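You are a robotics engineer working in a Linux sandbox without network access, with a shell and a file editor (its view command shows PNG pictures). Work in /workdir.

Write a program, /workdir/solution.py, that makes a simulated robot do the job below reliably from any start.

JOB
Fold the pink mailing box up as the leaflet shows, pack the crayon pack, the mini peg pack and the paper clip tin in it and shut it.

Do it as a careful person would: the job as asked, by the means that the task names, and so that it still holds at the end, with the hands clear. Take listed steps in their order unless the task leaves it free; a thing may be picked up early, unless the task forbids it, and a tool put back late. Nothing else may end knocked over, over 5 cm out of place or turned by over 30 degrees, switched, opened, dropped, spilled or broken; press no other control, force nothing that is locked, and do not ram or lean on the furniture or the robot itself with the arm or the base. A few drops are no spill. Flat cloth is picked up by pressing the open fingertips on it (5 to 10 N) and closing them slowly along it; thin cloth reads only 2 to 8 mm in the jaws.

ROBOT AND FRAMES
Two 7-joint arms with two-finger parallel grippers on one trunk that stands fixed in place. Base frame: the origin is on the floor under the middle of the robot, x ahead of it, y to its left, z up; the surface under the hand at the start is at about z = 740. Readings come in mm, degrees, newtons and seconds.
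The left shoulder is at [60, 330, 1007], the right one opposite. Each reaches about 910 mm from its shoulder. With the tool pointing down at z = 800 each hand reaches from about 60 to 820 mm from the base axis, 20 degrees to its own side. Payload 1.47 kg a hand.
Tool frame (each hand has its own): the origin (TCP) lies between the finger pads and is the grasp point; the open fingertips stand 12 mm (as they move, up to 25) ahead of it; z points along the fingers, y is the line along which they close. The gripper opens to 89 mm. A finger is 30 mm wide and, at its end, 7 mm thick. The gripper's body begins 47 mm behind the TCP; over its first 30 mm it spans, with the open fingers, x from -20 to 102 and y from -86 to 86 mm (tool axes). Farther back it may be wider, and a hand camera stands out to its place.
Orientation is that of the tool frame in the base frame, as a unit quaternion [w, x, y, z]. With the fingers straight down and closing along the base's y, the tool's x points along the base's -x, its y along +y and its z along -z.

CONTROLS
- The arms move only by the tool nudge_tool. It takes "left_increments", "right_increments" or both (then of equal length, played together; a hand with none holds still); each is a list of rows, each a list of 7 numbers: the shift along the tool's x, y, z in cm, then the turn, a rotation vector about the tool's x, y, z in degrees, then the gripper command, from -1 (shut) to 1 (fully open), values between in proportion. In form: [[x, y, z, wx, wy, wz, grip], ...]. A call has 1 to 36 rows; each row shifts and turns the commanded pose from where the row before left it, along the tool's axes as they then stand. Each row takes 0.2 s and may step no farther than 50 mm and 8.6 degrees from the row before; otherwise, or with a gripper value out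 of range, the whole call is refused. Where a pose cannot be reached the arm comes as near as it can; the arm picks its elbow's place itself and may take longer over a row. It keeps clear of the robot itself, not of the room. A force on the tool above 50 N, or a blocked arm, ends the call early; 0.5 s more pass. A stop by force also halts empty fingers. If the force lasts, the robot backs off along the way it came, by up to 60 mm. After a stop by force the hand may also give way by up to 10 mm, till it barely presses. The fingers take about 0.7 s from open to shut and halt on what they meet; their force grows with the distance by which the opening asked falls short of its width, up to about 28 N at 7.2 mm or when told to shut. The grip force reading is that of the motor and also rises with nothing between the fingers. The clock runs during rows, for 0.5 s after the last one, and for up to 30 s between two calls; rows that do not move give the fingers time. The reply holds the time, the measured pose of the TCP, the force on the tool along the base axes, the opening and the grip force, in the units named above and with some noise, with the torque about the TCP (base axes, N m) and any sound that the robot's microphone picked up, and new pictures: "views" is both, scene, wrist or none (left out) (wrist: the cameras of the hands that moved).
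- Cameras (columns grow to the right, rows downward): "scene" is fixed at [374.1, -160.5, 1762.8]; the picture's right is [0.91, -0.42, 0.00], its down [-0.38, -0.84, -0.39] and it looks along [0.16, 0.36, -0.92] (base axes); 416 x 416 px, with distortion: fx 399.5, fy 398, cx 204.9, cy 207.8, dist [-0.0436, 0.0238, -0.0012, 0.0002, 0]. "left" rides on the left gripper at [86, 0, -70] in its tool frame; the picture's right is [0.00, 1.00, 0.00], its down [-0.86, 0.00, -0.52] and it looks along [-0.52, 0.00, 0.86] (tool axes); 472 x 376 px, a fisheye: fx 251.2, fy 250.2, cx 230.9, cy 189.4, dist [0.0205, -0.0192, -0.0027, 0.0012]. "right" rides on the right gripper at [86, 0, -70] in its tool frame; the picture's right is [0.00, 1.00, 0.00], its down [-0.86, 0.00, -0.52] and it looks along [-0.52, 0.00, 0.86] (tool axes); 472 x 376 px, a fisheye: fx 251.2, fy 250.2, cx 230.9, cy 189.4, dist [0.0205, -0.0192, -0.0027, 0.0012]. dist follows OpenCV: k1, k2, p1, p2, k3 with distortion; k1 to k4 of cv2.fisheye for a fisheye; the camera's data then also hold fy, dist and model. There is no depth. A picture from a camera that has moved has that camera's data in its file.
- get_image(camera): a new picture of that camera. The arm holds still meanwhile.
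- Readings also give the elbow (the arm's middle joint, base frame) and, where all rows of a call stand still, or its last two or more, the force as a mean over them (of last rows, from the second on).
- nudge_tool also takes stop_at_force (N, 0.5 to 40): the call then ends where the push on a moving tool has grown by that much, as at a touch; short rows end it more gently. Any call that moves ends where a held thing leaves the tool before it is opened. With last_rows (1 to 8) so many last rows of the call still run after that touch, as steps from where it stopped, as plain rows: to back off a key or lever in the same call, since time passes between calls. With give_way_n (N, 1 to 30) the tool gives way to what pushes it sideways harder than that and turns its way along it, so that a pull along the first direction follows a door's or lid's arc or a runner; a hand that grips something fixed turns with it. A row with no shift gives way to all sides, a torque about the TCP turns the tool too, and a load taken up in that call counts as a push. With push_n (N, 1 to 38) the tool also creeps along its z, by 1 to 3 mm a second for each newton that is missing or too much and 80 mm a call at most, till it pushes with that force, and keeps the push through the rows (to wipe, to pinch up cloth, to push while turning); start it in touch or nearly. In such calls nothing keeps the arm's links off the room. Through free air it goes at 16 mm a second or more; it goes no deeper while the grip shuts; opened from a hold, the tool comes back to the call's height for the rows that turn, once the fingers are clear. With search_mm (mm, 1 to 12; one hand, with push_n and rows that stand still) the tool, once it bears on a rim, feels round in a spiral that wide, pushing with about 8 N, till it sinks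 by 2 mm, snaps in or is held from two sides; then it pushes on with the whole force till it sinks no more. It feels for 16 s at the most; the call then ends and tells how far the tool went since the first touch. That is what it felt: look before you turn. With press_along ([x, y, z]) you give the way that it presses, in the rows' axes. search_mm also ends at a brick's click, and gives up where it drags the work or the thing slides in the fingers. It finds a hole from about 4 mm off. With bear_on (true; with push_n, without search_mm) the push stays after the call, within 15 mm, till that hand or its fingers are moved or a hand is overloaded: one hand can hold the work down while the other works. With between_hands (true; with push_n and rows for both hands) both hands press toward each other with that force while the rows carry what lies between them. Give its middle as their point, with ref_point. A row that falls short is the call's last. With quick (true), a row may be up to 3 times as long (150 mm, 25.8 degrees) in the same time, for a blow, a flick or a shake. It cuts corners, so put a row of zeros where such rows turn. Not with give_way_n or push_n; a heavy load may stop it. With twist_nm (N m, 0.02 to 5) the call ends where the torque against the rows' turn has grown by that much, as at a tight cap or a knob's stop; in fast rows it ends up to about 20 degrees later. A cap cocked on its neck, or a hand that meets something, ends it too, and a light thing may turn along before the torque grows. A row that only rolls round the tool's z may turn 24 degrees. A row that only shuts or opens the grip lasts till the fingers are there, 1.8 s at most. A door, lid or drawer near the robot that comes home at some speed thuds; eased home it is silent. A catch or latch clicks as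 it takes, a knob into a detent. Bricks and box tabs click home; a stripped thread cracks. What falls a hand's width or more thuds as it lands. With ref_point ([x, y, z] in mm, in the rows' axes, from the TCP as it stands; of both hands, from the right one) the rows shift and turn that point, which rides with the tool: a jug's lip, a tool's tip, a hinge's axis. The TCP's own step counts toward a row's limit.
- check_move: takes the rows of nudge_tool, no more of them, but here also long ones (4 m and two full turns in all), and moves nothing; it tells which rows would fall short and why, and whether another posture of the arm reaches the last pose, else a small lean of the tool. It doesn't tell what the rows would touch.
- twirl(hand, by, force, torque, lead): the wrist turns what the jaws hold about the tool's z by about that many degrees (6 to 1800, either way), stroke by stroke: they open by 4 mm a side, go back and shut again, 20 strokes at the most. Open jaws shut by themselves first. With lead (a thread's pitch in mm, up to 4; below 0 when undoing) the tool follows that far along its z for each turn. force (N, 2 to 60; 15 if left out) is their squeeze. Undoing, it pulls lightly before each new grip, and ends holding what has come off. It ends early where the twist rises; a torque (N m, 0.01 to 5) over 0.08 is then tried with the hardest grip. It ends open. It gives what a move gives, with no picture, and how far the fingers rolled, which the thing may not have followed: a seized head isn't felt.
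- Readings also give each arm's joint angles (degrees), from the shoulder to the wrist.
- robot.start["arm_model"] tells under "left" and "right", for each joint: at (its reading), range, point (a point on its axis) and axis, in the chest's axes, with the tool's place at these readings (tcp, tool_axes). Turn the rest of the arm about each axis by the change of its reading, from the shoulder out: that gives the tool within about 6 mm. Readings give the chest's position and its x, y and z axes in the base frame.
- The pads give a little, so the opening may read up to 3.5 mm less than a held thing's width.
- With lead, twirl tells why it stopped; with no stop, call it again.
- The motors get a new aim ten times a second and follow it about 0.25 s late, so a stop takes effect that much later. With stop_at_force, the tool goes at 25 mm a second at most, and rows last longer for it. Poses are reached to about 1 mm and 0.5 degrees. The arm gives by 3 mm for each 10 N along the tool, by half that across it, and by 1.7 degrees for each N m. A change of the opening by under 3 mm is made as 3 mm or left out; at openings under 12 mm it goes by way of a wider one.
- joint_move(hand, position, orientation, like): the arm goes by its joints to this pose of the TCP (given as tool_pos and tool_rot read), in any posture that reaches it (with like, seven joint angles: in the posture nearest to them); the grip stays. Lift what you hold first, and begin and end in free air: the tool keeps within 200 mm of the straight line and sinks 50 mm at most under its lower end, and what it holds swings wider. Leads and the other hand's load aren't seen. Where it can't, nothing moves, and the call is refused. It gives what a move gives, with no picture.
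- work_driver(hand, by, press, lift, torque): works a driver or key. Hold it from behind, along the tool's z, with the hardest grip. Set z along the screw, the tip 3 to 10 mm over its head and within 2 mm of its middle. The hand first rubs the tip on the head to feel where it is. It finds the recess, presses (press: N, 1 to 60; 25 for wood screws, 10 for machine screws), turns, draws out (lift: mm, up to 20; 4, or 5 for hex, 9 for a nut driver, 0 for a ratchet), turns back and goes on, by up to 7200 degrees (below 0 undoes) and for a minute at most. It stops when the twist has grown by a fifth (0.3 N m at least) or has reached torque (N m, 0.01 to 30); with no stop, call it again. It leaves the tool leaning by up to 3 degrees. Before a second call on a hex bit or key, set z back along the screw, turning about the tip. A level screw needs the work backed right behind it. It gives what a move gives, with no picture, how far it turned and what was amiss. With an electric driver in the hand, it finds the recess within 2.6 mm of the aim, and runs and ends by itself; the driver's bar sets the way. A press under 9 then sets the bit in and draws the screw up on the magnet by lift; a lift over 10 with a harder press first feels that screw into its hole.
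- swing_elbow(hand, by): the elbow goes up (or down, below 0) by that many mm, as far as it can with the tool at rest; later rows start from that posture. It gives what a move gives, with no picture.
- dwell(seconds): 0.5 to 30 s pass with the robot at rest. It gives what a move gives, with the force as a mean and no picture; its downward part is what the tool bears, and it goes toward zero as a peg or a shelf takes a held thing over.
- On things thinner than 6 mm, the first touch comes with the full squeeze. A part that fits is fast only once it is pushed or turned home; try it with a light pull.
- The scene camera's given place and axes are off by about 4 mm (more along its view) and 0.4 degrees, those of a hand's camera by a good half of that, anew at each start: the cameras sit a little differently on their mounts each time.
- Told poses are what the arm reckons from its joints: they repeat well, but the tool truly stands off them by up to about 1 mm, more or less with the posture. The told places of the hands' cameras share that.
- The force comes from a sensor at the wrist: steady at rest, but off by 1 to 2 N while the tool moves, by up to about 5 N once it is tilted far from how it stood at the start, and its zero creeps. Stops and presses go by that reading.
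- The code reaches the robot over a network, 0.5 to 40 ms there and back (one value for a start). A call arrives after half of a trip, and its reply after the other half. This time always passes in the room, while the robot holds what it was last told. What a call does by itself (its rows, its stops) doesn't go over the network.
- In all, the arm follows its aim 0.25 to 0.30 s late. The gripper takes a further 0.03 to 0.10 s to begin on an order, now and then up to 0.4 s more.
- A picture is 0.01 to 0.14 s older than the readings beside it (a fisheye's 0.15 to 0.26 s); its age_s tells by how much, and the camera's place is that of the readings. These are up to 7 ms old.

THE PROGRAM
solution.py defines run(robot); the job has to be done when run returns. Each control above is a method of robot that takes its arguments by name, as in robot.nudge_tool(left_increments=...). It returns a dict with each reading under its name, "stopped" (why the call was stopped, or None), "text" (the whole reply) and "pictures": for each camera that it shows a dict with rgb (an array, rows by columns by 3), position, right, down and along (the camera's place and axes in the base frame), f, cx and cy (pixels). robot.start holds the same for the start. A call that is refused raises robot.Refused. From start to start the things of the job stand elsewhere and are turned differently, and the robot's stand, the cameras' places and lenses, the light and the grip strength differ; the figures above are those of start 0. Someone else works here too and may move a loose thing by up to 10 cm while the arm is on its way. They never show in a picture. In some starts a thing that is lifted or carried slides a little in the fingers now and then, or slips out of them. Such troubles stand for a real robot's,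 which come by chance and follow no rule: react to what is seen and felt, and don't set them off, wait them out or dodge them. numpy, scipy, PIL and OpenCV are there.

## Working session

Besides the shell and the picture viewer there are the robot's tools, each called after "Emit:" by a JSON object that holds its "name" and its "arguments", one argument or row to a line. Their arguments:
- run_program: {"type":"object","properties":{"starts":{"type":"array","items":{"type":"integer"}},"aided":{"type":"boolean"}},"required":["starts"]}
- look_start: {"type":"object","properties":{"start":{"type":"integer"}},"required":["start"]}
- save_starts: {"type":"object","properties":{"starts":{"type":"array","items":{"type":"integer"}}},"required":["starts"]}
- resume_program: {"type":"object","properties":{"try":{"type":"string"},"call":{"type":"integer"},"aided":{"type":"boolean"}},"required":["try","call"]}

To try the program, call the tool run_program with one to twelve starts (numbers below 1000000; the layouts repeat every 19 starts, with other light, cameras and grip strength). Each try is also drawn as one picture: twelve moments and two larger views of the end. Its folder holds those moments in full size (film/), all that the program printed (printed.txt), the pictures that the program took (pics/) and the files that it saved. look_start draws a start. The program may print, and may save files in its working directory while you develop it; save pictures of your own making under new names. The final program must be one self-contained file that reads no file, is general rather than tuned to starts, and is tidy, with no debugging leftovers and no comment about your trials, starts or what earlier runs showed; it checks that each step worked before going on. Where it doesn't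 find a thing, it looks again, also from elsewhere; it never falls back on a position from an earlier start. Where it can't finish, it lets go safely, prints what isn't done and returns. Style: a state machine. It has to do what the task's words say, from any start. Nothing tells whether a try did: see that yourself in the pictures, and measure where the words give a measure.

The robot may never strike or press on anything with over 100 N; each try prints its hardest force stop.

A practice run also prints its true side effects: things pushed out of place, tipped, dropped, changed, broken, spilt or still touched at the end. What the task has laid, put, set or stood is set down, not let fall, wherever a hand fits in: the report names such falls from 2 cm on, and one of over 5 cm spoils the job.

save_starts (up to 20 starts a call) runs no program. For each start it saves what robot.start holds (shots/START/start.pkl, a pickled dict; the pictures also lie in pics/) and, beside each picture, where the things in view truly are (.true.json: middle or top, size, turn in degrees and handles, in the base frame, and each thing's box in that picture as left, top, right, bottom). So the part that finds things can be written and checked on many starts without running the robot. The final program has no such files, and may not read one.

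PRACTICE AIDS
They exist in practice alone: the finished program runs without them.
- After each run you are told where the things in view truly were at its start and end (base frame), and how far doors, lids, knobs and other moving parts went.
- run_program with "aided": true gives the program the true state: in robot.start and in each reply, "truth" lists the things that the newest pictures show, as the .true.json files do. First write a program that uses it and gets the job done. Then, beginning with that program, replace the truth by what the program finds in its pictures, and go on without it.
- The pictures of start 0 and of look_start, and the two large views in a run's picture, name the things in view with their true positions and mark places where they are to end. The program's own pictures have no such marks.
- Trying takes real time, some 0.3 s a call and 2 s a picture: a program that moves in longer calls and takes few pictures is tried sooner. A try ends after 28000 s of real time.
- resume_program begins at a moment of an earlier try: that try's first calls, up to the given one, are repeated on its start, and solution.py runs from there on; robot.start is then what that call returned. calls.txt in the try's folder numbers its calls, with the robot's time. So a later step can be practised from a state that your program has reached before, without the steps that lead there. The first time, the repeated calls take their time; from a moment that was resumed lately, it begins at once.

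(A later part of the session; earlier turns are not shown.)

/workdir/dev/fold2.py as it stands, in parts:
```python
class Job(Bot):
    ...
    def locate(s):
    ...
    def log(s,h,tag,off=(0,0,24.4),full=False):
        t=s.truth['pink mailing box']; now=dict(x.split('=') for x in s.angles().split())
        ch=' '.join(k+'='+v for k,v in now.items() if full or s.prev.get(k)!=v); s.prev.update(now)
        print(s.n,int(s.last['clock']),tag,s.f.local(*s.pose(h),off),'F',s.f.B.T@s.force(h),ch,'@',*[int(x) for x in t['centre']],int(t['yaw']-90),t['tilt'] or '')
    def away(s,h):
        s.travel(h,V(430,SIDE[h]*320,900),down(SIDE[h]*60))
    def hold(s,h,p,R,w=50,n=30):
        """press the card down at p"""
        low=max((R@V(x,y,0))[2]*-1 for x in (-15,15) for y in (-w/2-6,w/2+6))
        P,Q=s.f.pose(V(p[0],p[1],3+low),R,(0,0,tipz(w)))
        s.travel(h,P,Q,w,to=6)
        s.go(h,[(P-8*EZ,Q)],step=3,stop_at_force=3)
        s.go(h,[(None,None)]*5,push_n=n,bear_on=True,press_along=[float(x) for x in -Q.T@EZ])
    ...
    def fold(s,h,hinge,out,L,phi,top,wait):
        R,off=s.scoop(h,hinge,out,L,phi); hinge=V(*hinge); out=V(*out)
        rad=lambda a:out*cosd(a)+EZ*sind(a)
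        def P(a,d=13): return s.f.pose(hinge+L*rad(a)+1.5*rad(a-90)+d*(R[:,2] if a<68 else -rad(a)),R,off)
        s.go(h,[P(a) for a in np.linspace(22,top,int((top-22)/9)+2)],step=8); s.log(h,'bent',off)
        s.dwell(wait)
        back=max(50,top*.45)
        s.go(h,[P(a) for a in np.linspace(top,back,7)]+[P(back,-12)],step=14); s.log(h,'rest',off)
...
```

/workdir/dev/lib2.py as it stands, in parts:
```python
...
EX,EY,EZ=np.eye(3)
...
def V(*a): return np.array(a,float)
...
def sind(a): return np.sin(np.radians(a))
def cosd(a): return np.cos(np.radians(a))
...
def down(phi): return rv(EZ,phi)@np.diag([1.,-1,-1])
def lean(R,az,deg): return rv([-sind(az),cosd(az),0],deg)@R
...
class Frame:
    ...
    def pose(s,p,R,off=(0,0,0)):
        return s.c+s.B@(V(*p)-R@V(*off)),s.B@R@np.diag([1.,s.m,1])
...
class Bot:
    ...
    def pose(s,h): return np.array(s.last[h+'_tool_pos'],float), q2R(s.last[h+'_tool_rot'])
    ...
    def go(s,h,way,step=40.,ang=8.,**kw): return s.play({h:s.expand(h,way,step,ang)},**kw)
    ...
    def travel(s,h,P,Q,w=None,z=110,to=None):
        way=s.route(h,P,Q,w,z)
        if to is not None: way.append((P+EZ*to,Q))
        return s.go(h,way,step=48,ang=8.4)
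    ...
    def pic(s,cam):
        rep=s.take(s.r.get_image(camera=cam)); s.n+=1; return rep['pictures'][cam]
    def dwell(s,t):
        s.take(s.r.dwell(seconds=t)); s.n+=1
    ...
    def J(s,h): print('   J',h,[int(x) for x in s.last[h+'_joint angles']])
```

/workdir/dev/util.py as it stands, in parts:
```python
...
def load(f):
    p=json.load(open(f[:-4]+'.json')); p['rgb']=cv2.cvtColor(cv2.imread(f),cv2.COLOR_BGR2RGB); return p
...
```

```bash
cd /workdir/dev; cat clear.py fold2.py e7.py; cat mk.sh; sed -n '/def roll/,/^def \|^class /p' ../runs/028_start11/solution.py
```

```text
def hand_boxes(w):
    k=np.interp(w,[0,44,89],[53,71,86]); t=tipz(w)
    B=[(-15,15,w/2,w/2+11.5,t-55,t),(-15,15,-w/2-11.5,-w/2,t-55,t),(-13,13,-k,k,-62,-40),(-13,13,-(k+w/2+12)/2,(k+w/2+12)/2,-45,-28),
       (-22,31,-51,51,-100,-45),(-36,36,-46,46,-155,-100),(-56,-30,-17,17,-118,-82),(76,110,-17,17,-98,-66),(36,80,-6,6,-125,-88),(-39,39,-39,39,-292,-155)]
    return np.array(B,float).reshape(-1,3,2)
def hand_points(w):
    return np.vstack([np.stack(np.meshgrid(*[np.linspace(a,b,int((b-a)/14)+2) for a,b in box]),-1).reshape(-1,3) for box in hand_boxes(w)])
def hand_gap(A,B):
    out=[]
    for (p,R,w),(p2,R2,w2) in ((A,B),(B,A)):
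        X=(hand_points(w)@R.T+p-p2)@R2; bx=hand_boxes(w2)
        d=np.maximum(bx[None,:,:,0]-X[:,None],X[:,None]-bx[None,:,:,1])
        d=np.linalg.norm(np.maximum(d,0),axis=2)+np.minimum(d.max(2),0)
        out.append((d.min(),int(d.min(0).argmin())))
    return min(o[0] for o in out),out[1][1],out[0][1]
_play=Bot.play
def _checked(s,tracks,**kw):
    if len(tracks)==1:
        (h,t),=tracks.items(); o=OTHER[h]; B=s.pose(o)+(s.w[o],)
        near=[x for x in t[::2]+t[-1:] if np.linalg.norm(x[0]-B[0])<260]
        if near:
            g=min(hand_gap(x,B) for x in near)
            if g[0]<12: print('   GAP',h,round(g[0]),g[1:])
    return _play(s,tracks,**kw)
Bot.play=_checked
def tab(s):
    f,w,i=[s.truth[n]['now'] for n in ('front wall','wall top','inner wall')]
    return 'tab %.1f %.1f (%.1f %.1f %.1f)'%(66.5+53.5*cosd(f)+6.5*cosd(f+w)+55*cosd(f+w+i),1.5+53.5*sind(f)+6.5*sind(f+w)+55*sind(f+w+i),f,w,i)
class Job(Bot):
    def __init__(s,robot,m=1):
        super().__init__(robot); s.m=m; s.F,s.K=('right','left') if m>0 else ('left','right'); s.locate(); s.prev={}
    def locate(s):
        t=s.truth['pink mailing box']; c=V(*t['centre'][:2]); th=t['yaw']-90
        ref={'right side':(0,86.5),'left side':(0,-86.5),'back wall':(-66.5,0),'front wall':(66.5,0)}
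        names=[t['name'][17:] for t in s.last['truth']]
        P=[(ref[n],s.truth[n]['pivot'][:2]) for n in ref if n in names]+[((0,0),c)]
        if len(P)>=3:
            A=np.array([p[0] for p in P],float); Q=np.array([p[1] for p in P],float); a=A-A.mean(0); q=Q-Q.mean(0)
            th=np.degrees(np.arctan2((a[:,0]*q[:,1]-a[:,1]*q[:,0]).sum(),(a*q).sum()))
            c=Q.mean(0)-rv(EZ,th)[:2,:2]@A.mean(0)
        s.f=Frame(c,th,s.m)
    def log(s,h,tag,off=(0,0,24.4),full=False):
        t=s.truth['pink mailing box']; now=dict(x.split('=') for x in s.angles().split())
        ch=' '.join(k+'='+v for k,v in now.items() if full or s.prev.get(k)!=v); s.prev.update(now)
        print(s.n,int(s.last['clock']),tag,s.f.local(*s.pose(h),off),'F',s.f.B.T@s.force(h),ch,'@',*[int(x) for x in t['centre']],int(t['yaw']-90),t['tilt'] or '')
    def away(s,h):
        s.travel(h,V(430,SIDE[h]*320,900),down(SIDE[h]*60))
    def hold(s,h,p,R,w=50,n=30):
        """press the card down at p"""
        low=max((R@V(x,y,0))[2]*-1 for x in (-15,15) for y in (-w/2-6,w/2+6))
        P,Q=s.f.pose(V(p[0],p[1],3+low),R,(0,0,tipz(w)))
        s.travel(h,P,Q,w,to=6)
        s.go(h,[(P-8*EZ,Q)],step=3,stop_at_force=3)
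        s.go(h,[(None,None)]*5,push_n=n,bear_on=True,press_along=[float(x) for x in -Q.T@EZ])
    def scoop(s,h,hinge,out,L,phi,top=52,n=10,w=40):
        """lift a flat panel by its edge"""
        hinge=V(*hinge); out=V(*out); f=s.f; o=f.B@out
        R=lean(down(phi),az_of(out),6); off=(0,np.sign(R[:,1]@out)*w/2,tipz(w))
        P,Q=f.pose(hinge+out*(L+7),R,off)
        s.travel(h,P,Q,w,to=5)
        s.go(h,[(P-EZ*8,Q)],step=2,stop_at_force=2); s.log(h,'table',off)
        al=lambda a:[float(x) for x in Q.T@(-o*cosd(a)-EZ*sind(a))]
        s.go(h,[(s.cmd[h][0]-EZ*1.0,None)]+[(None,None)]*6,push_n=7,press_along=al(0)); s.log(h,'push',off)
        a0=0
        for a1 in np.linspace(0,top,4)[1:]:
            p0=s.cmd[h][0]
            way=[(p0+o*L*(cosd(a)-cosd(a0))+EZ*L*(sind(a)-sind(a0)),None) for a in np.linspace(a0,a1,7)[1:]]
            s.go(h,way,push_n=n,press_along=al((a0+a1)/2)); a0=a1
        s.log(h,'scoop',off)
        R=lean(down(phi),az_of(out),22); off=(0,np.sign(R[:,1]@out)*15,tipz(30))
        rad=lambda a:out*cosd(a)+EZ*sind(a)
        s.go(h,[(s.cmd[h][0]+f.B@rad(top-20)*10,None)]+[f.pose(hinge+(L+9)*rad(a),R,off)+(30,) for a in (25,6)],step=10,ang=6); s.log(h,'rel',off)
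        return R,off
    def fold(s,h,hinge,out,L,phi,top,wait):
        R,off=s.scoop(h,hinge,out,L,phi); hinge=V(*hinge); out=V(*out)
        rad=lambda a:out*cosd(a)+EZ*sind(a)
        def P(a,d=13): return s.f.pose(hinge+L*rad(a)+1.5*rad(a-90)+d*(R[:,2] if a<68 else -rad(a)),R,off)
        s.go(h,[P(a) for a in np.linspace(22,top,int((top-22)/9)+2)],step=8); s.log(h,'bent',off)
        s.dwell(wait)
        back=max(50,top*.45)
        s.go(h,[P(a) for a in np.linspace(top,back,7)]+[P(back,-12)],step=14); s.log(h,'rest',off)
    def side(s,sg,h,phi,hphi,top=130,wait=15):
        k=OTHER[h]; d=1 if hphi==180 else -1
        s.hold(k,(-35*d,-25*sg),lean(down(hphi),90+90*d,15)); s.locate()
        s.fold(h,(30*d,sg*86.5,1.5),(0,sg,0),52,phi,top,wait)
    def drag(s,h,sg,phi,goal):
        R=down(phi); p=(0,sg*86.5,20); off=(0,0,24.4)
        P,Q=s.f.pose((0,sg*94,20),R,off); s.travel(h,P,Q,50,to=0)
        s.go(h,[s.f.pose(p,R,off)+(0,)]+[(None,None)]*3); s.log(h,'grip')
        f=s.f; dth=wrap(goal.theta-f.theta); n=int(max(abs(dth)/5,np.linalg.norm(goal.c-f.c)/15))+1
        s.go(h,[Frame(f.c+(goal.c-f.c)*t,f.theta+dth*t,s.m).pose(p,R,off) for t in np.arange(1,n+1)/n])
        s.go(h,[(None,None,50)]+[(None,None)]*2); s.locate(); s.log(h,'dragged'); s.J(h)
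    def ear(s,sg,fr,top=150,wait=5):
        h=s.F if fr>0 else s.K; R=lean(down(90-90*fr),az_of(V(fr,sg)),24)
        corners=np.array([R@V(x,y,0) for x in (-15,15) for y in (-6.2,6.2)])
        def P(psi):
            d=V(fr*cosd(psi),-sg*sind(psi),0); n=V(-fr*sind(psi),-sg*cosd(psi),0)
            reach=np.max(corners@n)
            z=np.interp(psi,[20,70],[13,22]); r=np.interp(psi,[0,90],[40,38])
            return s.f.pose(V(fr*63.5,sg*(86.5+3),z)+r*d-n*(1.5+reach),R,(0,0,24.4))
        s.travel(h,*P(-25),0,to=0); s.J(h)
        s.go(h,[P(a) for a in np.linspace(-25,top,int((top+25)/8)+2)[1:]],step=10); s.log(h,'ear')
        s.dwell(wait)
        s.go(h,[P(a) for a in np.linspace(top,60,9)],step=12); s.log(h,'rest')
    def right_side(s,h,sg,phi):
        R=down(phi); P=lambda v:s.f.pose((0,sg*v,36),R,(0,0,24.4))
        s.travel(h,*P(118),0,z=80,to=0); s.go(h,[P(92.5),P(92.5)],step=6); s.log(h,'sidepush'); s.go(h,[P(108)],step=8); s.log(h,'siderest')
    def front(s):
        h=s.F; f=s.f; rad=lambda a:V(cosd(a),0,sind(a))
        R,off=s.scoop(h,(123,0,1.5),(1,0,0),54,90,top=58,n=13); T=lambda a,z:f.pose((a,0,z),R,off)
        def P(b,d,deep=16):
            edge=V(66.5,0,1.5)+60*rad(b)+50.5*rad(b+d)+1.5*rad(b+d-90)
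            return f.pose(edge+deep*(R[:,2] if b+d<66 else -rad(b+d)),R,off)
        s.go(h,[P(0,30),P(8,38),P(16,45)]+[P(b,50) for b in (24,32,40,50,60,70,80,88)],step=8); s.log(h,'up',off)
        s.dwell(3)
        s.go(h,[P(b,50) for b in (70,55,40)]+[T(135,100),T(135,125)],step=12); s.log(h,'rel',off)
    def roll(s,wp=8,pre=3):
        h=s.F; k=s.K; f=s.f; R0=down(90); sg=np.sign(R0[0,1]); v=28
        def G(a,z,w,lam): return f.pose((a,v,z),lean(R0,0,lam),(0,-sg*w/2,tipz(w)))+(w,)
        L=lambda t,w:s.log(h,t,(0,-sg*w/2,tipz(w)))
        s.go(h,[G(135,120,60,15),G(135,62,60,15)],step=20)
        s.go(h,[G(112,60,60,15),G(90,66,60,15),G(72,68,60,15)],step=8); L('in',60)
        for a,z in ((66,65),(62,62),(58,60),(53,58),(45,56),(33,53)):
            s.go(h,[G(a,z,60,15)],step=3); L('stroke',60)
        s.go(h,[G(31,53,w,15) for w in (54,48,42)],step=8); L('close',42)
        for gs in ((20,30,40),(50,60),(70,80,90)):
            way=[]
            for g in gs:
                r=np.interp(g,[10,50],[31,35]); a=61-r*cosd(g)-1.5*sind(g); lam=np.interp(g,[10,60],[15,0]); z=58-r*sind(g)+1.5*cosd(g)
                w=max(13,(70-a)/cosd(lam))
                way+=[G(a,z,w,lam)]*2
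            s.go(h,way,step=4); L('roll%d'%g,w); print('  w',round(w),s.last[h+'_width'],s.last[h+'_gripper_force'])
        R=lean(R0,90,20); P=lambda z:f.pose((63.5,v,z),R,(0,0,24.4))
        s.go(h,[P(20)]+[(None,None,wp)]*3,ang=5); s.log(h,'pinch'); print('  w',s.last[h+'_width'],s.last[h+'_gripper_force'],tab(s))
        R=lean(down(180),-150,22); P,Q=f.pose((63,-42,62),R,(0,0,24.4))
        s.go(k,[f.pose((-40,-10,75),lean(down(180),180,25),(0,0,24.4)),(P+EZ*12,Q)]); s.J(k)
        s.go(k,[(P-10*EZ,Q)],step=3,stop_at_force=3); s.log(k,'touch')
        if pre: s.go(h,[(s.cmd[h][0]-EZ*pre,None)]); print(s.force(h))
        for n in (14,20,26,32,38):
            r=s.go(k,[(None,None)]*4,push_n=n,bear_on=True,press_along=[float(x) for x in -Q.T@EZ]); print(n,s.force(k),s.force(h),tab(s))
            if 'click' in r['text']: break
        s.go(k,[(P+EZ*25,Q),f.pose((-40,-40,110),R,(0,0,24.4))])
        s.go(h,[(None,None,40)]*4); s.log(h,'open'); print(tab(s))
def run(robot):
    s=Job(robot); F,K=s.F,s.K
    s.away('left'); s.away('right'); s.locate()
    s.hold(K,(0,55),lean(down(0),90,20),w=0); s.locate()
    s.fold(F,(0,-86.5,1.5),(0,-1,0),52,0,142,6)
    s.away(K)
    s.drag(F,-1,0,Frame((460,-40),-90))
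    s.away(F)
    s.side(1,F,0,180,top=152,wait=6)
    s.ear(1,1); s.ear(-1,1)
    s.away(K)
    s.hold(F,(35,0),lean(down(0),0,15)); s.locate()
    s.ear(1,-1); s.ear(-1,-1)
    s.away(F); s.away(K)
    s.hold(K,(-34,0),lean(down(180),180,25),w=0); s.locate()
    s.right_side(F,1,0); s.right_side(F,-1,0)
    s.front(); s.roll()
    s.away(F); s.away(K); s.log(F,'end',full=True); s.pic('scene')
#!/bin/bash
cd /workdir/dev; cat "$@" > /workdir/solution.py; python3 -m py_compile /workdir/solution.py && echo built
    def roll(s,wp=8,pre=3):
        h=s.F; k=s.K; f=s.f; R0=down(90); sg=np.sign(R0[0,1]); v=28
        def G(a,z,w,lam): return f.pose((a,v,z),lean(R0,0,lam),(0,-sg*w/2,tipz(w)))+(w,)
        L=lambda t,w:s.log(h,t,(0,-sg*w/2,tipz(w)))
        s.go(h,[G(140,120,66,15),G(140,78,66,15)],step=20)
        s.go(h,[G(112,80,66,15),G(85,88,66,15),G(60,86,66,15),G(44,76,66,15),G(34,64,66,15),G(31,54,66,15)]+[G(31,54,w,15) for w in (60,54,48,42)],step=8); L('close',42)
        for gs in ((20,30,40),(50,60,70,80,90)):
            way=[]
            for g in gs:
                r=np.interp(g,[10,50],[31,33]); a=62-r*cosd(g)-1.5*sind(g); lam=np.interp(g,[10,60],[15,0]); z=59-r*sind(g)+1.5*cosd(g)
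                w=max(13,(70.5-a)/cosd(lam))
                way+=[G(a,z,w,lam)]*2
            s.go(h,way,step=4); L('roll%d'%g,w); print('  w',round(w),s.last[h+'_width'],s.last[h+'_gripper_force'])
        R=lean(R0,90,20); P=lambda z:f.pose((63.5,v,z),R,(0,0,24.4))
        s.go(h,[P(20)]+[(None,None,wp)]*3,ang=5); s.log(h,'pinch'); print('  w',s.last[h+'_width'],s.last[h+'_gripper_force'],tab(s))
        R=lean(down(180),-150,22); P,Q=f.pose((63,-42,62),R,(0,0,24.4))
        s.go(k,[f.pose((-40,-10,75),lean(down(180),180,25),(0,0,24.4)),(P+EZ*12,Q)]); s.J(k)
        s.go(k,[(P-10*EZ,Q)],step=3,stop_at_force=3); s.log(k,'touch')
        if pre: s.go(h,[(s.cmd[h][0]-EZ*pre,None)]); print(s.force(h))
        for n in (8,14,20,26,32,38):
            r=s.go(k,[(None,None)]*4,push_n=n,bear_on=True,press_along=[float(x) for x in -Q.T@EZ]); print(n,s.force(k),s.force(h),tab(s))
            if 'click' in r['text']: break
        s.go(k,[(P+EZ*25,Q),f.pose((-40,-40,110),R,(0,0,24.4))])
        s.go(h,[(None,None,40)]*4); s.log(h,'open'); print(tab(s))
def run(robot):
```

```bash
cd /workdir; ls runs/028_start11 start0 start0/pics shots/11; tail -5 runs/028_start11/calls.txt; cat runs/028_start11/printed.txt | tail -30; cat dev/e11.py dev/util.py dev/cam.py dev/kin.py
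```

```text
runs/028_start11:
calls.txt
film
film.png
pics
printed.txt
solution.py

shots/11:
pics
start.pkl

start0:
pics

start0/pics:
000_left.json
000_left.png
000_right.json
000_right.png
000_scene.json
000_scene.png
91 243.4 s nudge_tool
92 245.8 s nudge_tool
93 248.6 s nudge_tool
94 250.7 s nudge_tool
95 250.8 s get_image
2 224 close [31.  28.3 56.6] F [ 0.7 -0.   4.2] FW=91 IW=80 LBE=87 LFE=92 LS=81 RBE=87 RFE=92 RS=83 WT=18 @ 471 -41 741 -89 
3 226 roll40 [33.3 28.2 46.7] F [-0.1 -2.6 12.4] IW=100 LFE=91 LS=82 RFE=91 WT=17 @ 471 -41 741 -89 
  w 35 37.6 5.2
4 229 roll90 [51.8 28.5 42.5] F [-4.  -8.  29.7] FW=89 IW=113 LFE=90 LS=84 RFE=90 RS=84 WT=26 @ 471 -41 741 -89 
  w 13 21.2 21.7
5 231 pinch [59.1 31.5 36.4] F [ 1.8 -2.2 28.8] FW=90 IW=115 LS=86 RS=86 WT=42 @ 471 -41 741 -89 
  w 18.9 16.2 tab 41.0 9.2 (89.6 42.4 115.0)
   J left [36, 19, 12, 127, 3, 12, 135]
7 234 touch [ 60.3 -46.6  58.8] F [-0.3 -0.4  1.7] IW=120 LS=88 RS=88 WT=58 @ 471 -42 742 -89 
[-2.3 -1.9  7.1]
8 [-1.4  2.3  8.8] [-1.9 -2.4  6.8] tab 60.4 3.2 (90.5 60.3 119.2)
14 [-2.6  3.6 14.8] [-1.5 -2.8  6.6] tab 60.3 3.1 (90.4 60.9 118.6)
20 [-3.8  5.1 19.3] [-1.  -3.3  6.3] tab 60.4 3.0 (90.4 61.9 117.7)
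26 [-5.6  7.2 26.1] [ 0.  -3.8  4.4] tab 60.4 2.3 (90.0 69.2 110.8)
   SOUND ['heard: click, click'] []
32 [-7.5  9.  31.8] [ 1.5 -3.9  2.2] tab 60.5 1.0 (89.6 81.3 99.1)
15 245 open [63.3 31.  22.4] F [0.1 0.1 0.6] IW=99 LS=89 RS=89 WT=80 @ 471 -42 742 -89 
tab 59.2 1.2 (89.5 79.9 99.2)
17 250 end [277.3 -45.3 136.4] F [0.  0.  0.4] FW=90 IW=99 LFE=90 LS=89 RFE=90 WT=80 @ 471 -42 742 -89 
def run(robot):
    s=Job(robot); F,K=s.F,s.K; s.w[K]=0
    s.roll(9.5,5)
    s.away(F); s.away(K); s.log(F,'end',full=True); s.pic('scene')
exec(open('/workdir/dev/lib0.py').read()); exec(open('/workdir/dev/cam.py').read())
import glob,pickle,sys,os
def load(f):
    p=json.load(open(f[:-4]+'.json')); p['rgb']=cv2.cvtColor(cv2.imread(f),cv2.COLOR_BGR2RGB); return p
def save(n,im): cv2.imwrite('/workdir/v/'+n+'.png',cv2.cvtColor(im,cv2.COLOR_RGB2BGR))
def tile(ims,n):
    H=max(i.shape[0] for i in ims); Wd=max(i.shape[1] for i in ims)
    ims=[np.pad(i,((0,H-i.shape[0]),(0,Wd-i.shape[1]),(0,0))) for i in ims]
    while len(ims)%n: ims.append(ims[0]*0)
    return np.vstack([np.hstack(ims[r:r+n]) for r in range(0,len(ims),n)])
def project(pic,P):
    P=np.asarray(P,float); d=P-np.array(pic['position'],float)
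    x=d@np.array(pic['right']); y=d@np.array(pic['down']); z=d@np.array(pic['along'])
    k=list(pic['dist'])
    if pic['model']=='fisheye':
        r=np.hypot(x,y)+1e-9; t=np.arctan2(r,z); t2=t*t
        s=t*(1+t2*(k[0]+t2*(k[1]+t2*(k[2]+t2*k[3]))))/r
        a,b=x*s,y*s; ok=t<1.12
    else:
        zz=np.maximum(z,1e-6); a=x/zz; b=y/zz; r2=a*a+b*b; ok=(z>1)&(r2<1.2); r2=np.minimum(r2,2)
        s=1+r2*(k[0]+r2*(k[1]+r2*k[4]))
        a,b=a*s+2*k[2]*a*b+k[3]*(r2+2*a*a), b*s+k[2]*(r2+2*b*b)+2*k[3]*a*b
    u=pic['f']*a+pic['cx']; v=pic['fy']*b+pic['cy']
    h,w=pic['rgb'].shape[:2]
    return u,v,ok&(u>=0)&(u<=w-1)&(v>=0)&(v<=h-1)
def warp(pic,P):
    u,v,ok=project(pic,P)
    im=cv2.remap(np.ascontiguousarray(pic['rgb']),u.astype(np.float32),v.astype(np.float32),cv2.INTER_CUBIC)
    im[~ok]=0
    return im,ok
class Arm:
    def __init__(s,start,h):
        m=start['arm_model'][h]; C=np.array(start['chest axes'],float).T; o=np.array(start['chest position'],float)
        s.at=np.array(m['at'],float); s.rng=np.array(m['range'],float)
        s.pt=np.array(m['point'],float)@C.T+o; s.ax=np.array([unit(a) for a in m['axis']])@C.T
        s.tcp=C@np.array(m['tcp'],float)+o; s.R0=C@np.array(m['tool_axes'],float).T
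    def fk(s,q):
        R=np.eye(3); t=np.zeros(3); pts=[]; axs=[]
        for i in range(7):
            pts.append(R@s.pt[i]+t); axs.append(R@s.ax[i])
            Ri=Rot.from_rotvec(s.ax[i]*np.radians(q[i]-s.at[i])).as_matrix()
            t=R@(s.pt[i]-Ri@s.pt[i])+t; R=R@Ri
        return R@s.tcp+t,R@s.R0,np.array(pts),np.array(axs)
    def ik(s,p,R,q0,qn=None,it=200):
        q=np.array(q0,float); qn=q.copy() if qn is None else np.array(qn,float)
        for k in range(it):
            pp,RR,pts,axs=s.fk(q)
            e=np.r_[(p-pp)/300,Rot.from_matrix(R@RR.T).as_rotvec()]
            J=np.vstack([np.cross(axs,pp-pts).T/300,axs.T])
            Ji=J.T@np.linalg.inv(J@J.T+1e-4*np.eye(6))
            w=np.array([1,0,3,0,.5,0,0])
            dq=Ji@e+0.1*(np.eye(7)-Ji@J)@(w*np.radians(qn-q))
            dq*=min(1,0.3/(np.abs(dq).max()+1e-9))
            q=np.clip(q+np.degrees(dq),s.rng[:,0]+2,s.rng[:,1]-2)
            if np.abs(dq).max()<1e-4: break
        return q,np.linalg.norm(e)*300
```

View /workdir/start0/pics/000_scene.png

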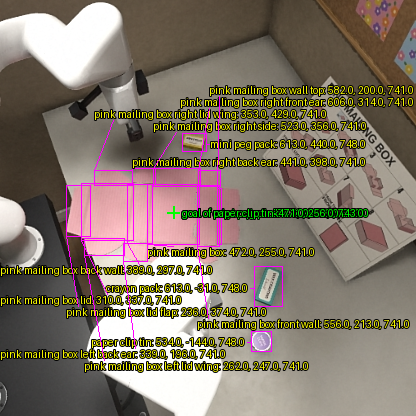

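```bash
cd /workdir; ls runs/028_start11/film runs/028_start11/pics; head -3 runs/028_start11/calls.txt; python3 - <<'E'
import json
t=json.load(open('/workdir/shots/11/pics/000_scene.true.json'))
print(json.dumps(t)[:6000])
E
```

```text
runs/028_start11/film:
00_0s.png
01_19s.png
02_37s.png
03_49s.png
04_68s.png
05_90s.png
06_116s.png
07_141s.png
08_171s.png
09_192s.png
10_230s.png
11_251s.png

runs/028_start11/pics:
125_scene.json
125_scene.png
1 6.8 s nudge_tool
2 13.6 s nudge_tool
3 16.4 s nudge_tool
{"time_s": 0.0, "things": [{"name": "pink mailing box", "centre": [465.0, -10.0, 741.0], "size": [173.0, 133.0, 3.0], "yaw": 88.0, "tilt": 0, "foot_top_z": [740.0, 743.0], "box": [203, 219, 293, 300]}, {"name": "crayon pack", "centre": [601.0, -243.0, 748.0], "size": [92.0, 44.0, 16.0], "yaw": 169.0, "tilt": 0, "foot_top_z": [740.0, 756.0]}, {"name": "pink mailing box inside", "top": [463.0, -10.0, 743.0], "size": [146.0, 96.0], "yaw": 88.0}, {"name": "mini peg pack", "centre": [699.0, 345.0, 748.0], "size": [62.0, 40.0, 16.0], "yaw": 152.0, "tilt": 0, "foot_top_z": [740.0, 756.0], "box": [48, 313, 79, 350]}, {"name": "paper clip tin", "centre": [719.0, -213.0, 748.0], "size": [48.0, 48.0, 16.0], "yaw": 115.0, "tilt": 0, "foot_top_z": [740.0, 756.0], "box": [190, 153, 206, 169]}, {"name": "pink mailing box right side", "centre": [469.0, 103.0, 741.0], "moves": "turns", "axis": [1.0, -0.04, 0.0], "pivot": [468.0, 77.0, 741.0], "now": -0.0, "shut_open": [90.0, 0.0], "box": [191, 271, 255, 318]}, {"name": "pink mailing box right back ear", "centre": [377.0, 106.0, 741.0], "handles": [[354.0, 103.0, 741.0]], "moves": "turns", "axis": [0.04, 1.0, 0.0], "pivot": [406.0, 106.0, 741.0], "now": 0.0, "shut_open": [90.0, 0.0], "box": [244, 299, 281, 327]}, {"name": "pink mailing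 box left side", "centre": [461.0, -123.0, 741.0], "moves": "turns", "axis": [-1.0, 0.04, 0.0], "pivot": [462.0, -96.0, 741.0], "now": -0.0, "shut_open": [90.0, 0.0], "box": [245, 206, 302, 242]}, {"name": "pink mailing box right front ear", "centre": [561.0, 100.0, 741.0], "handles": [[584.0, 95.0, 741.0]], "moves": "turns", "axis": [-0.04, -1.0, 0.0], "pivot": [532.0, 102.0, 741.0], "now": -0.0, "shut_open": [90.0, 0.0], "box": [172, 260, 203, 287]}, {"name": "pink mailing box left back ear", "centre": [368.0, -119.0, 741.0], "handles": [[346.0, -108.0, 741.0]], "moves": "turns", "axis": [0.04, 1.0, 0.0], "pivot": [398.0, -121.0, 741.0], "now": 0.0, "shut_open": [90.0, 0.0], "box": [292, 228, 323, 253]}, {"name": "pink mailing box back wall", "centre": [372.0, -6.0, 741.0], "moves": "turns", "axis": [0.04, 1.0, 0.0], "pivot": [398.0, -7.0, 741.0], "now": -0.0, "shut_open": [90.0, 0.0], "box": [257, 243, 314, 312]}, {"name": "pink mailing box right lid wing", "centre": [284.0, 98.0, 741.0], "handles": [[272.0, 116.0, 741.0]], "moves": "turns", "axis": [1.0, -0.04, 0.0], "pivot": [287.0, 79.0, 741.0], "now": 0.0, "shut_open": [90.0, 0.0], "box": [282, 311, 333, 352]}, {"name": "pink mailing box left front ear", "centre": [553.0, -126.0, 741.0], "handles": [[576.0, -116.0, 741.0]], "moves": "turns", "axis": [-0.04, -1.0, 0.0], "pivot": [524.0, -126.0, 741.0], "now": -0.0, "shut_open": [90.0, 0.0]}, {"name": "pink mailing box front wall", "centre": [558.0, -13.0, 741.0], "moves": "turns", "axis": [-0.04, -1.0, 0.0], "pivot": [531.0, -12.0, 741.0], "now": -0.0, "shut_open": [90.0, 0.0], "box": [183, 223, 235, 270]}, {"name": "pink mailing box left lid wing", "centre": [277.0, -105.0, 741.0], "handles": [[264.0, -122.0, 741.0]], "moves": "turns", "axis": [-1.0, 0.04, 0.0], "pivot":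 [281.0, -85.0, 741.0], "now": 0.0, "shut_open": [90.0, 0.0], "box": [316, 251, 353, 271]}, {"name": "pink mailing box wall top", "centre": [588.0, -14.0, 741.0], "moves": "turns", "axis": [-0.04, -1.0, 0.0], "pivot": [584.0, -14.0, 741.0], "now": -0.0, "shut_open": [90.0, 0.0], "box": [182, 232, 204, 258]}]}
```

View /workdir/runs/028_start11/film.png

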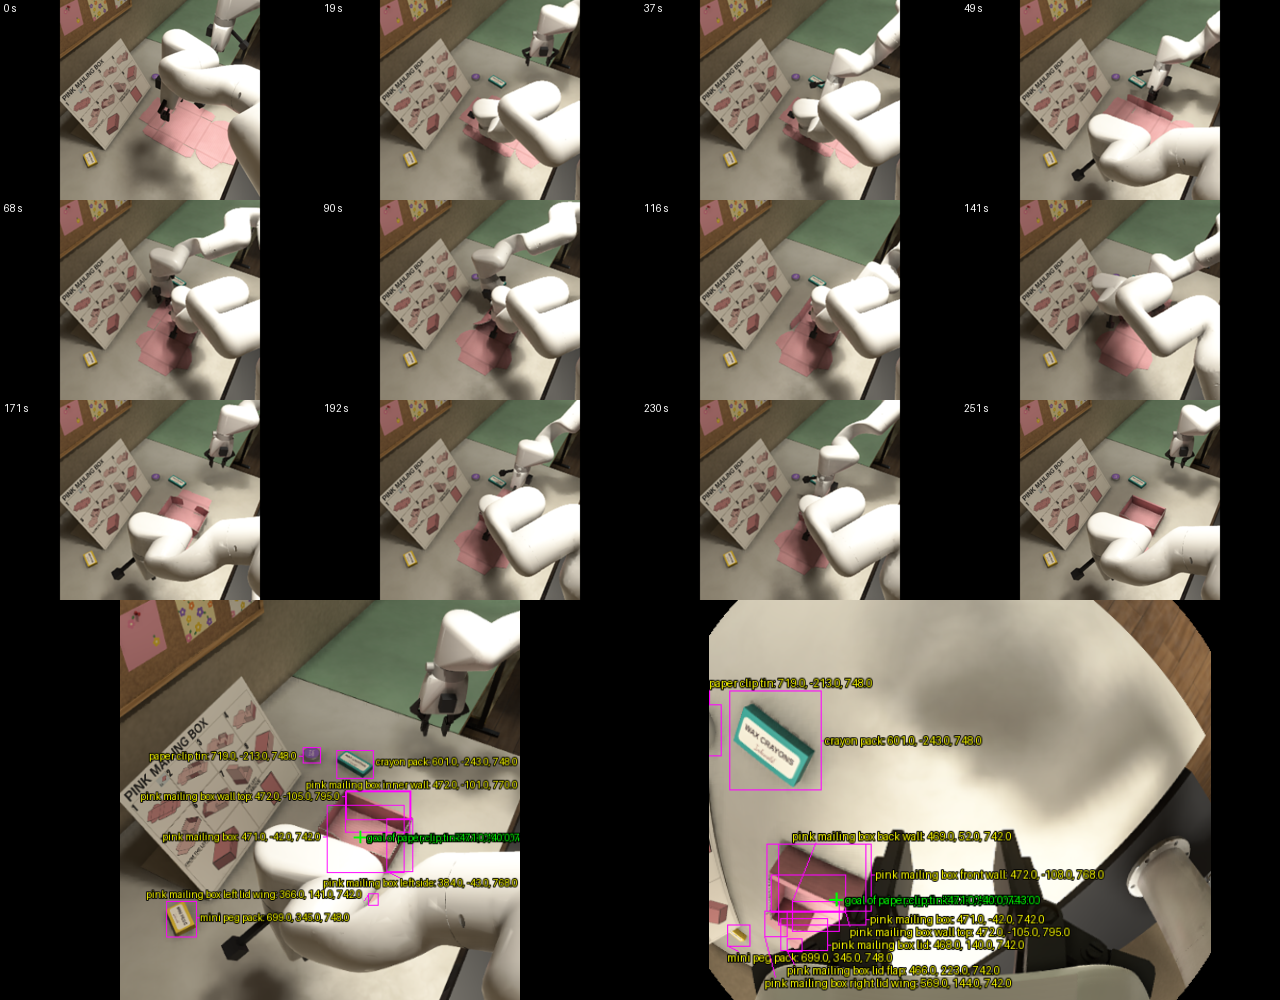

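```bash
cd /workdir/dev; cat > e12.py <<'E'
def run(robot):
    s=Job(robot); F,K=s.F,s.K
    s.log(F,'start',full=True)
    s.hold(F,(-150,-10),lean(down(0),0,15),w=0); s.locate(); s.J(F)
    s.fold(K,(-200,81.4,1.5),(0,1,0),44.6,180,160,6); s.J(K)
    s.fold(K,(-200,-81.4,1.5),(0,-1,0),44.6,180,150,6); s.J(K)
    s.fold(K,(-242,0,1.5),(-1,0,0),45,90,168,6); s.J(K)
    s.away(K); s.away(F); s.log(F,'end',full=True); s.pic('scene')
E
./mk.sh lib2.py clear.py fold2.py e12.py
```

```text
built
```

Emit:
{"name": "resume_program", "arguments": {
  "try": "028",
  "call": 95,
  "aided": true
}}

```text
refused: try: one of 018_start11, 019_start11, 020_start11, 021_start11, 022_start11, 023_start11, 024_start11, 025_start11, 026_start11, 027_start11, 028_start11, 029_start11
```

Emit:
{"name": "resume_program", "arguments": {
  "try": "028_start11",
  "call": 95,
  "aided": true
}}

```text
start 11: the program ran to its end; ended at 344 s after 36 calls; force stops 0; side effects: none; picture: runs/030_start11/film.png
truly, at the start (base frame, mm): pink mailing box middle [465.0, -10.0, 741.0], turned 88.0 degrees; crayon pack middle [601.0, -243.0, 748.0], turned 169.0 degrees; pink mailing box inside top [463.0, -10.0, 743.0], turned 88.0 degrees; mini peg pack middle [699.0, 345.0, 748.0], turned 152.0 degrees; paper clip tin middle [719.0, -213.0, 748.0], turned 115.0 degrees; pink mailing box right side middle [469.0, 103.0, 741.0], turned to -0.0 degrees (shut 90.0, open 0.0); pink mailing box right back ear middle [377.0, 106.0, 741.0], turned to 0.0 degrees (shut 90.0, open 0.0); pink mailing box left side middle [461.0, -123.0, 741.0], turned to -0.0 degrees (shut 90.0, open 0.0); pink mailing box right front ear middle [561.0, 100.0, 741.0], turned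 to -0.0 degrees (shut 90.0, open 0.0); pink mailing box left back ear middle [368.0, -119.0, 741.0], turned to 0.0 degrees (shut 90.0, open 0.0); pink mailing box back wall middle [372.0, -6.0, 741.0], turned to -0.0 degrees (shut 90.0, open 0.0); pink mailing box right lid wing middle [284.0, 98.0, 741.0], turned to 0.0 degrees (shut 90.0, open 0.0); pink mailing box left front ear middle [553.0, -126.0, 741.0], turned to -0.0 degrees (shut 90.0, open 0.0); pink mailing box front wall middle [558.0, -13.0, 741.0], turned to -0.0 degrees (shut 90.0, open 0.0); pink mailing box left lid wing middle [277.0, -105.0, 741.0], turned to 0.0 degrees (shut 90.0, open 0.0); pink mailing box wall top middle [588.0, -14.0, 741.0], turned to -0.0 degrees (shut 90.0, open 0.0)
truly, at the end (base frame, mm): pink mailing box middle [474.0, -37.0, 742.0], turned 1.0 degrees; crayon pack middle [601.0, -243.0, 748.0], turned 169.0 degrees; pink mailing box inside top [474.0, -35.0, 743.0], turned 1.0 degrees; mini peg pack middle [699.0, 345.0, 748.0], turned 152.0 degrees; paper clip tin middle [719.0, -213.0, 748.0], turned 115.0 degrees; pink mailing box lid flap middle [472.0, 202.0, 763.0], turned to 99.9 degrees (shut 90.0, open 0.0); pink mailing box left lid wing middle [389.0, 146.0, 761.0], turned to 85.3 degrees (shut 90.0, open 0.0); pink mailing box lid middle [472.0, 144.0, 742.0], turned to 0.0 degrees (shut 90.0, open 0.0); pink mailing box wall top middle [475.0, -101.0, 795.0], turned to 79.7 degrees (shut 90.0, open 0.0); pink mailing box left front ear middle [417.0, -101.0, 769.0], turned to 89.6 degrees (shut 90.0, open 0.0); pink mailing box front wall middle [475.0, -104.0, 768.0], turned to 89.6 degrees (shut 90.0, open 0.0); pink mailing box right lid wing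 middle [553.0, 148.0, 761.0], turned to 94.9 degrees (shut 90.0, open 0.0); pink mailing box inner wall middle [475.0, -97.0, 770.0], turned to 99.4 degrees (shut 90.0, open 0.0); pink mailing box right front ear middle [533.0, -100.0, 769.0], turned to 89.6 degrees (shut 90.0, open 0.0); pink mailing box left side middle [387.0, -38.0, 768.0], turned to 88.7 degrees (shut 90.0, open 0.0); pink mailing box back wall middle [473.0, 56.0, 742.0], turned to -0.1 degrees (shut 90.0, open 0.0)
truly, parts that move: pink mailing box right side turns from 90 (shut) to 0 (open) degrees: -0 at the start, -0 to 88.8 on the way, 88.7 at the end; pink mailing box right back ear turns from 90 (shut) to 0 (open) degrees: 0 at the start, 0 to 87.1 on the way, 87 at the end; pink mailing box left side turns from 90 (shut) to 0 (open) degrees: -0 at the start, -0 to 88.8 on the way, 88.7 at the end; pink mailing box right front ear turns from 90 (shut) to 0 (open) degrees: -0 at the start, -0 to 91.6 on the way, 89.6 at the end; pink mailing box left back ear turns from 90 (shut) to 0 (open) degrees: 0 at the start, 0 to 87.2 on the way, 87.1 at the end; pink mailing box back wall turns from 90 (shut) to 0 (open) degrees: -0 at the start, -1.4 to 0.4 on the way, -0.1 at the end; pink mailing box right lid wing turns from 90 (shut) to 0 (open) degrees: 0 at the start, 0 to 161.5 on the way, 94.9 at the end; pink mailing box left front ear turns from 90 (shut) to 0 (open) degrees: -0 at the start, -0 to 92.1 on the way, 89.6 at the end
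0 250 start [276.8 -45.9 136.3] F [-0.1  0.1  0.4] FW=90 IW=99 LFE=90 LS=89 RFE=90 WT=80 @ 471 -42 742 -89 
   J right [175, -51, -125, 106, -48, 37, 162]
5 260 table [-200.1  132.7    1. ] F [-0.1 -0.2  0.2] LBE=87 RBE=87 RS=89 @ 472 -40 742 -89 
6 262 push [-200.3  125.8    2.1] F [ 0.4  6.5 -0.3] RLW=2 @ 472 -39 742 -89 
9 268 scoop [-202.2  104.6   37.8] F [-2.2  7.5  5.8] RLW=56 @ 473 -38 742 -88 
10 270 rel [-197.8  128.     2. ] F [0.2 0.2 2.4] RLW=19 @ 473 -38 742 -88 
   GAP left 10 (2, 6)
11 274 bent [-200.1   52.4   14. ] F [0.6 2.7 2.1] RLW=159 @ 473 -38 742 -88 
   GAP left 10 (2, 6)
13 284 rest [-199.4   99.4   52.9] F [-0.  -0.1 -0.3] RLW=95 @ 474 -38 742 -88 
   J left [13, 38, 2, 86, 4, 76, 105]
   GAP left 1 (6, 9)
15 288 table [-200.4 -133.8    0.8] F [ 0.2 -0.4  0.5]  @ 474 -38 742 -88 
16 290 push [-200.2 -126.1    0.6] F [ 1.4 -6.3  5.6]  @ 474 -38 742 -88 
   GAP left 10 (2, 6)
19 295 scoop [-203.2 -106.4   33.3] F [ -5.2 -10.8   6.8] LLW=47 @ 475 -37 742 -89 
20 297 rel [-197.  -128.5    6.9] F [ 0.5 -0.3  1. ] LLW=19 @ 475 -37 742 -89 
   GAP left 1 (4, 6)
21 301 bent [-199.   -54.3   19.5] F [ 0.8 -1.8  4. ] LLW=145 @ 475 -37 742 -89 
   GAP left 1 (4, 6)
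23 310 rest [-200.  -104.5   53.2] F [ 0.4 -0.5  0.8] LLW=85 @ 475 -37 742 -89 
   J left [-3, -16, 37, 166, -17, 8, 141]
25 315 table [-293.6   -0.     0.9] F [ 0.1 -0.2  0.2]  @ 475 -37 742 -89 
26 317 push [-289.2    0.6    0.7] F [-7.4 -1.2  3.3]  @ 475 -37 742 -89 
   GAP left 10 (2, 6)
29 323 scoop [-270.5    0.2   36.5] F [-7.9 -2.5  5.7] LF=54 @ 475 -37 742 -89 
30 324 rel [-290.5    0.6    5.3] F [0.6 0.2 0. ] LF=22 @ 475 -37 742 -89 
   GAP left -5 (2, 6)
31 329 bent [-211.4   -0.1   10.9] F [-1.3  0.4  2.7] LF=168 @ 475 -37 742 -89 
   GAP left -6 (2, 6)
33 338 rest [-258.    -0.4   56.4] F [0.5 0.3 0. ] LF=100 @ 475 -37 742 -89 
   J left [13, 4, -5, 139, 37, 38, -21]
   OFF right 21.0 0.3 
35 343 end [281.8 -47.3 114.7] F [-0.3  0.   0.5] FW=90 IW=99 LFE=90 LLW=85 LS=89 LF=100 RFE=90 RLW=95 WT=80 @ 474 -37 742 -89
```

```bash
cd /workdir/dev; tail -2 ../runs/030_start11/calls.txt; cat > e13.py <<'E'
def run(robot):
    s=Job(robot); F,K=s.F,s.K; s.pic('scene'); s.locate()
    f=s.f
    R=lean(down(0),0,30); P,Q=f.pose((65,0,57),R,(15,0,24.4))
    s.travel(F,P,Q,0,to=8); s.go(F,[(P-8*EZ,Q)],step=3,stop_at_force=3); s.log(F,'top',(15,0,24.4))
    s.go(F,[(None,None)]*5,push_n=15,bear_on=True,press_along=[float(x) for x in -Q.T@EZ]); s.locate(); f=s.f; s.log(F,'held',(15,0,24.4)); s.J(F)
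    H=V(-66.5,0,1.5); rad=lambda a:V(-cosd(a),0,sind(a))
    def G(b): return f.pose(H+175.5*rad(b)+25*rad(b+100),lean(down(90),0,10+b*0.6),(0,0,15))
    P,Q=G(0); s.travel(K,P,Q,30,to=0); s.go(K,[(None,None,0)]*4); s.log(K,'pinch'); print(s.last[K+'_width'])
    for bs in ((5,10,15,20),(25,30,35,40)):
        s.go(K,[G(b) for b in bs],step=15); s.log(K,'lift')
    s.dwell(1)
    s.go(K,[G(b) for b in (35,30,25)]+[(None,None,40)]*3,step=15); s.log(K,'open')
    s.go(K,[(s.cmd[K][0]+EZ*60,None)])
    R=lean(down(90),180,25); off=(0,-6.2*np.sign(R[0,1])*-1,24.4)
    T=lambda p:f.pose(p,R,off)
    s.go(K,[T((-275,0,150))+(0,),T((-275,0,25))]); s.log(K,'behind',off); s.J(K)
    def P1(b): return T(H+175.5*rad(b)+1.5*rad(b-90)+18*(R[:,2] if b<65 else -rad(b)))
    for bs in ((15,25,35,45),(55,65,75),(82,90)):
        s.go(K,[P1(b) for b in bs],step=20); s.log(K,'back',off)
    s.dwell(2)
    def P2(l,r=100): return T(V(-66.5,0,55)+r*rad(90+l)+1.5*rad(l))
    for ls in ((10,20),(30,40),(50,55)):
        s.go(K,[P2(l) for l in ls],step=15); s.log(K,'lid',off)
    s.go(F,[(s.cmd[F][0]+f.B@V(30,0,20),None),(s.cmd[F][0]+f.B@V(120,0,40),None)]); s.log(K,'free',off)
    for l in (62,68,74,80,85,88):
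        s.go(K,[P2(l)],step=5); s.log(K,'lid',off)
    s.go(K,[(s.cmd[K][0]-EZ*10,None)],step=2,stop_at_force=10); s.log(K,'home',off)
    s.dwell(6); s.log(K,'home',off)
    s.go(K,[(s.cmd[K][0]+EZ*10,None)],step=2); s.log(K,'up',off)
    s.go(K,[(s.cmd[K][0]+EZ*70,None)],step=10); s.log(K,'up',off)
    s.away(K); s.away(F); s.dwell(10); s.pic('scene'); s.log(F,'end',full=True)
E
./mk.sh lib2.py clear.py fold2.py e13.py
```

```text
130 343.8 s nudge_tool
131 343.8 s get_image
built
```

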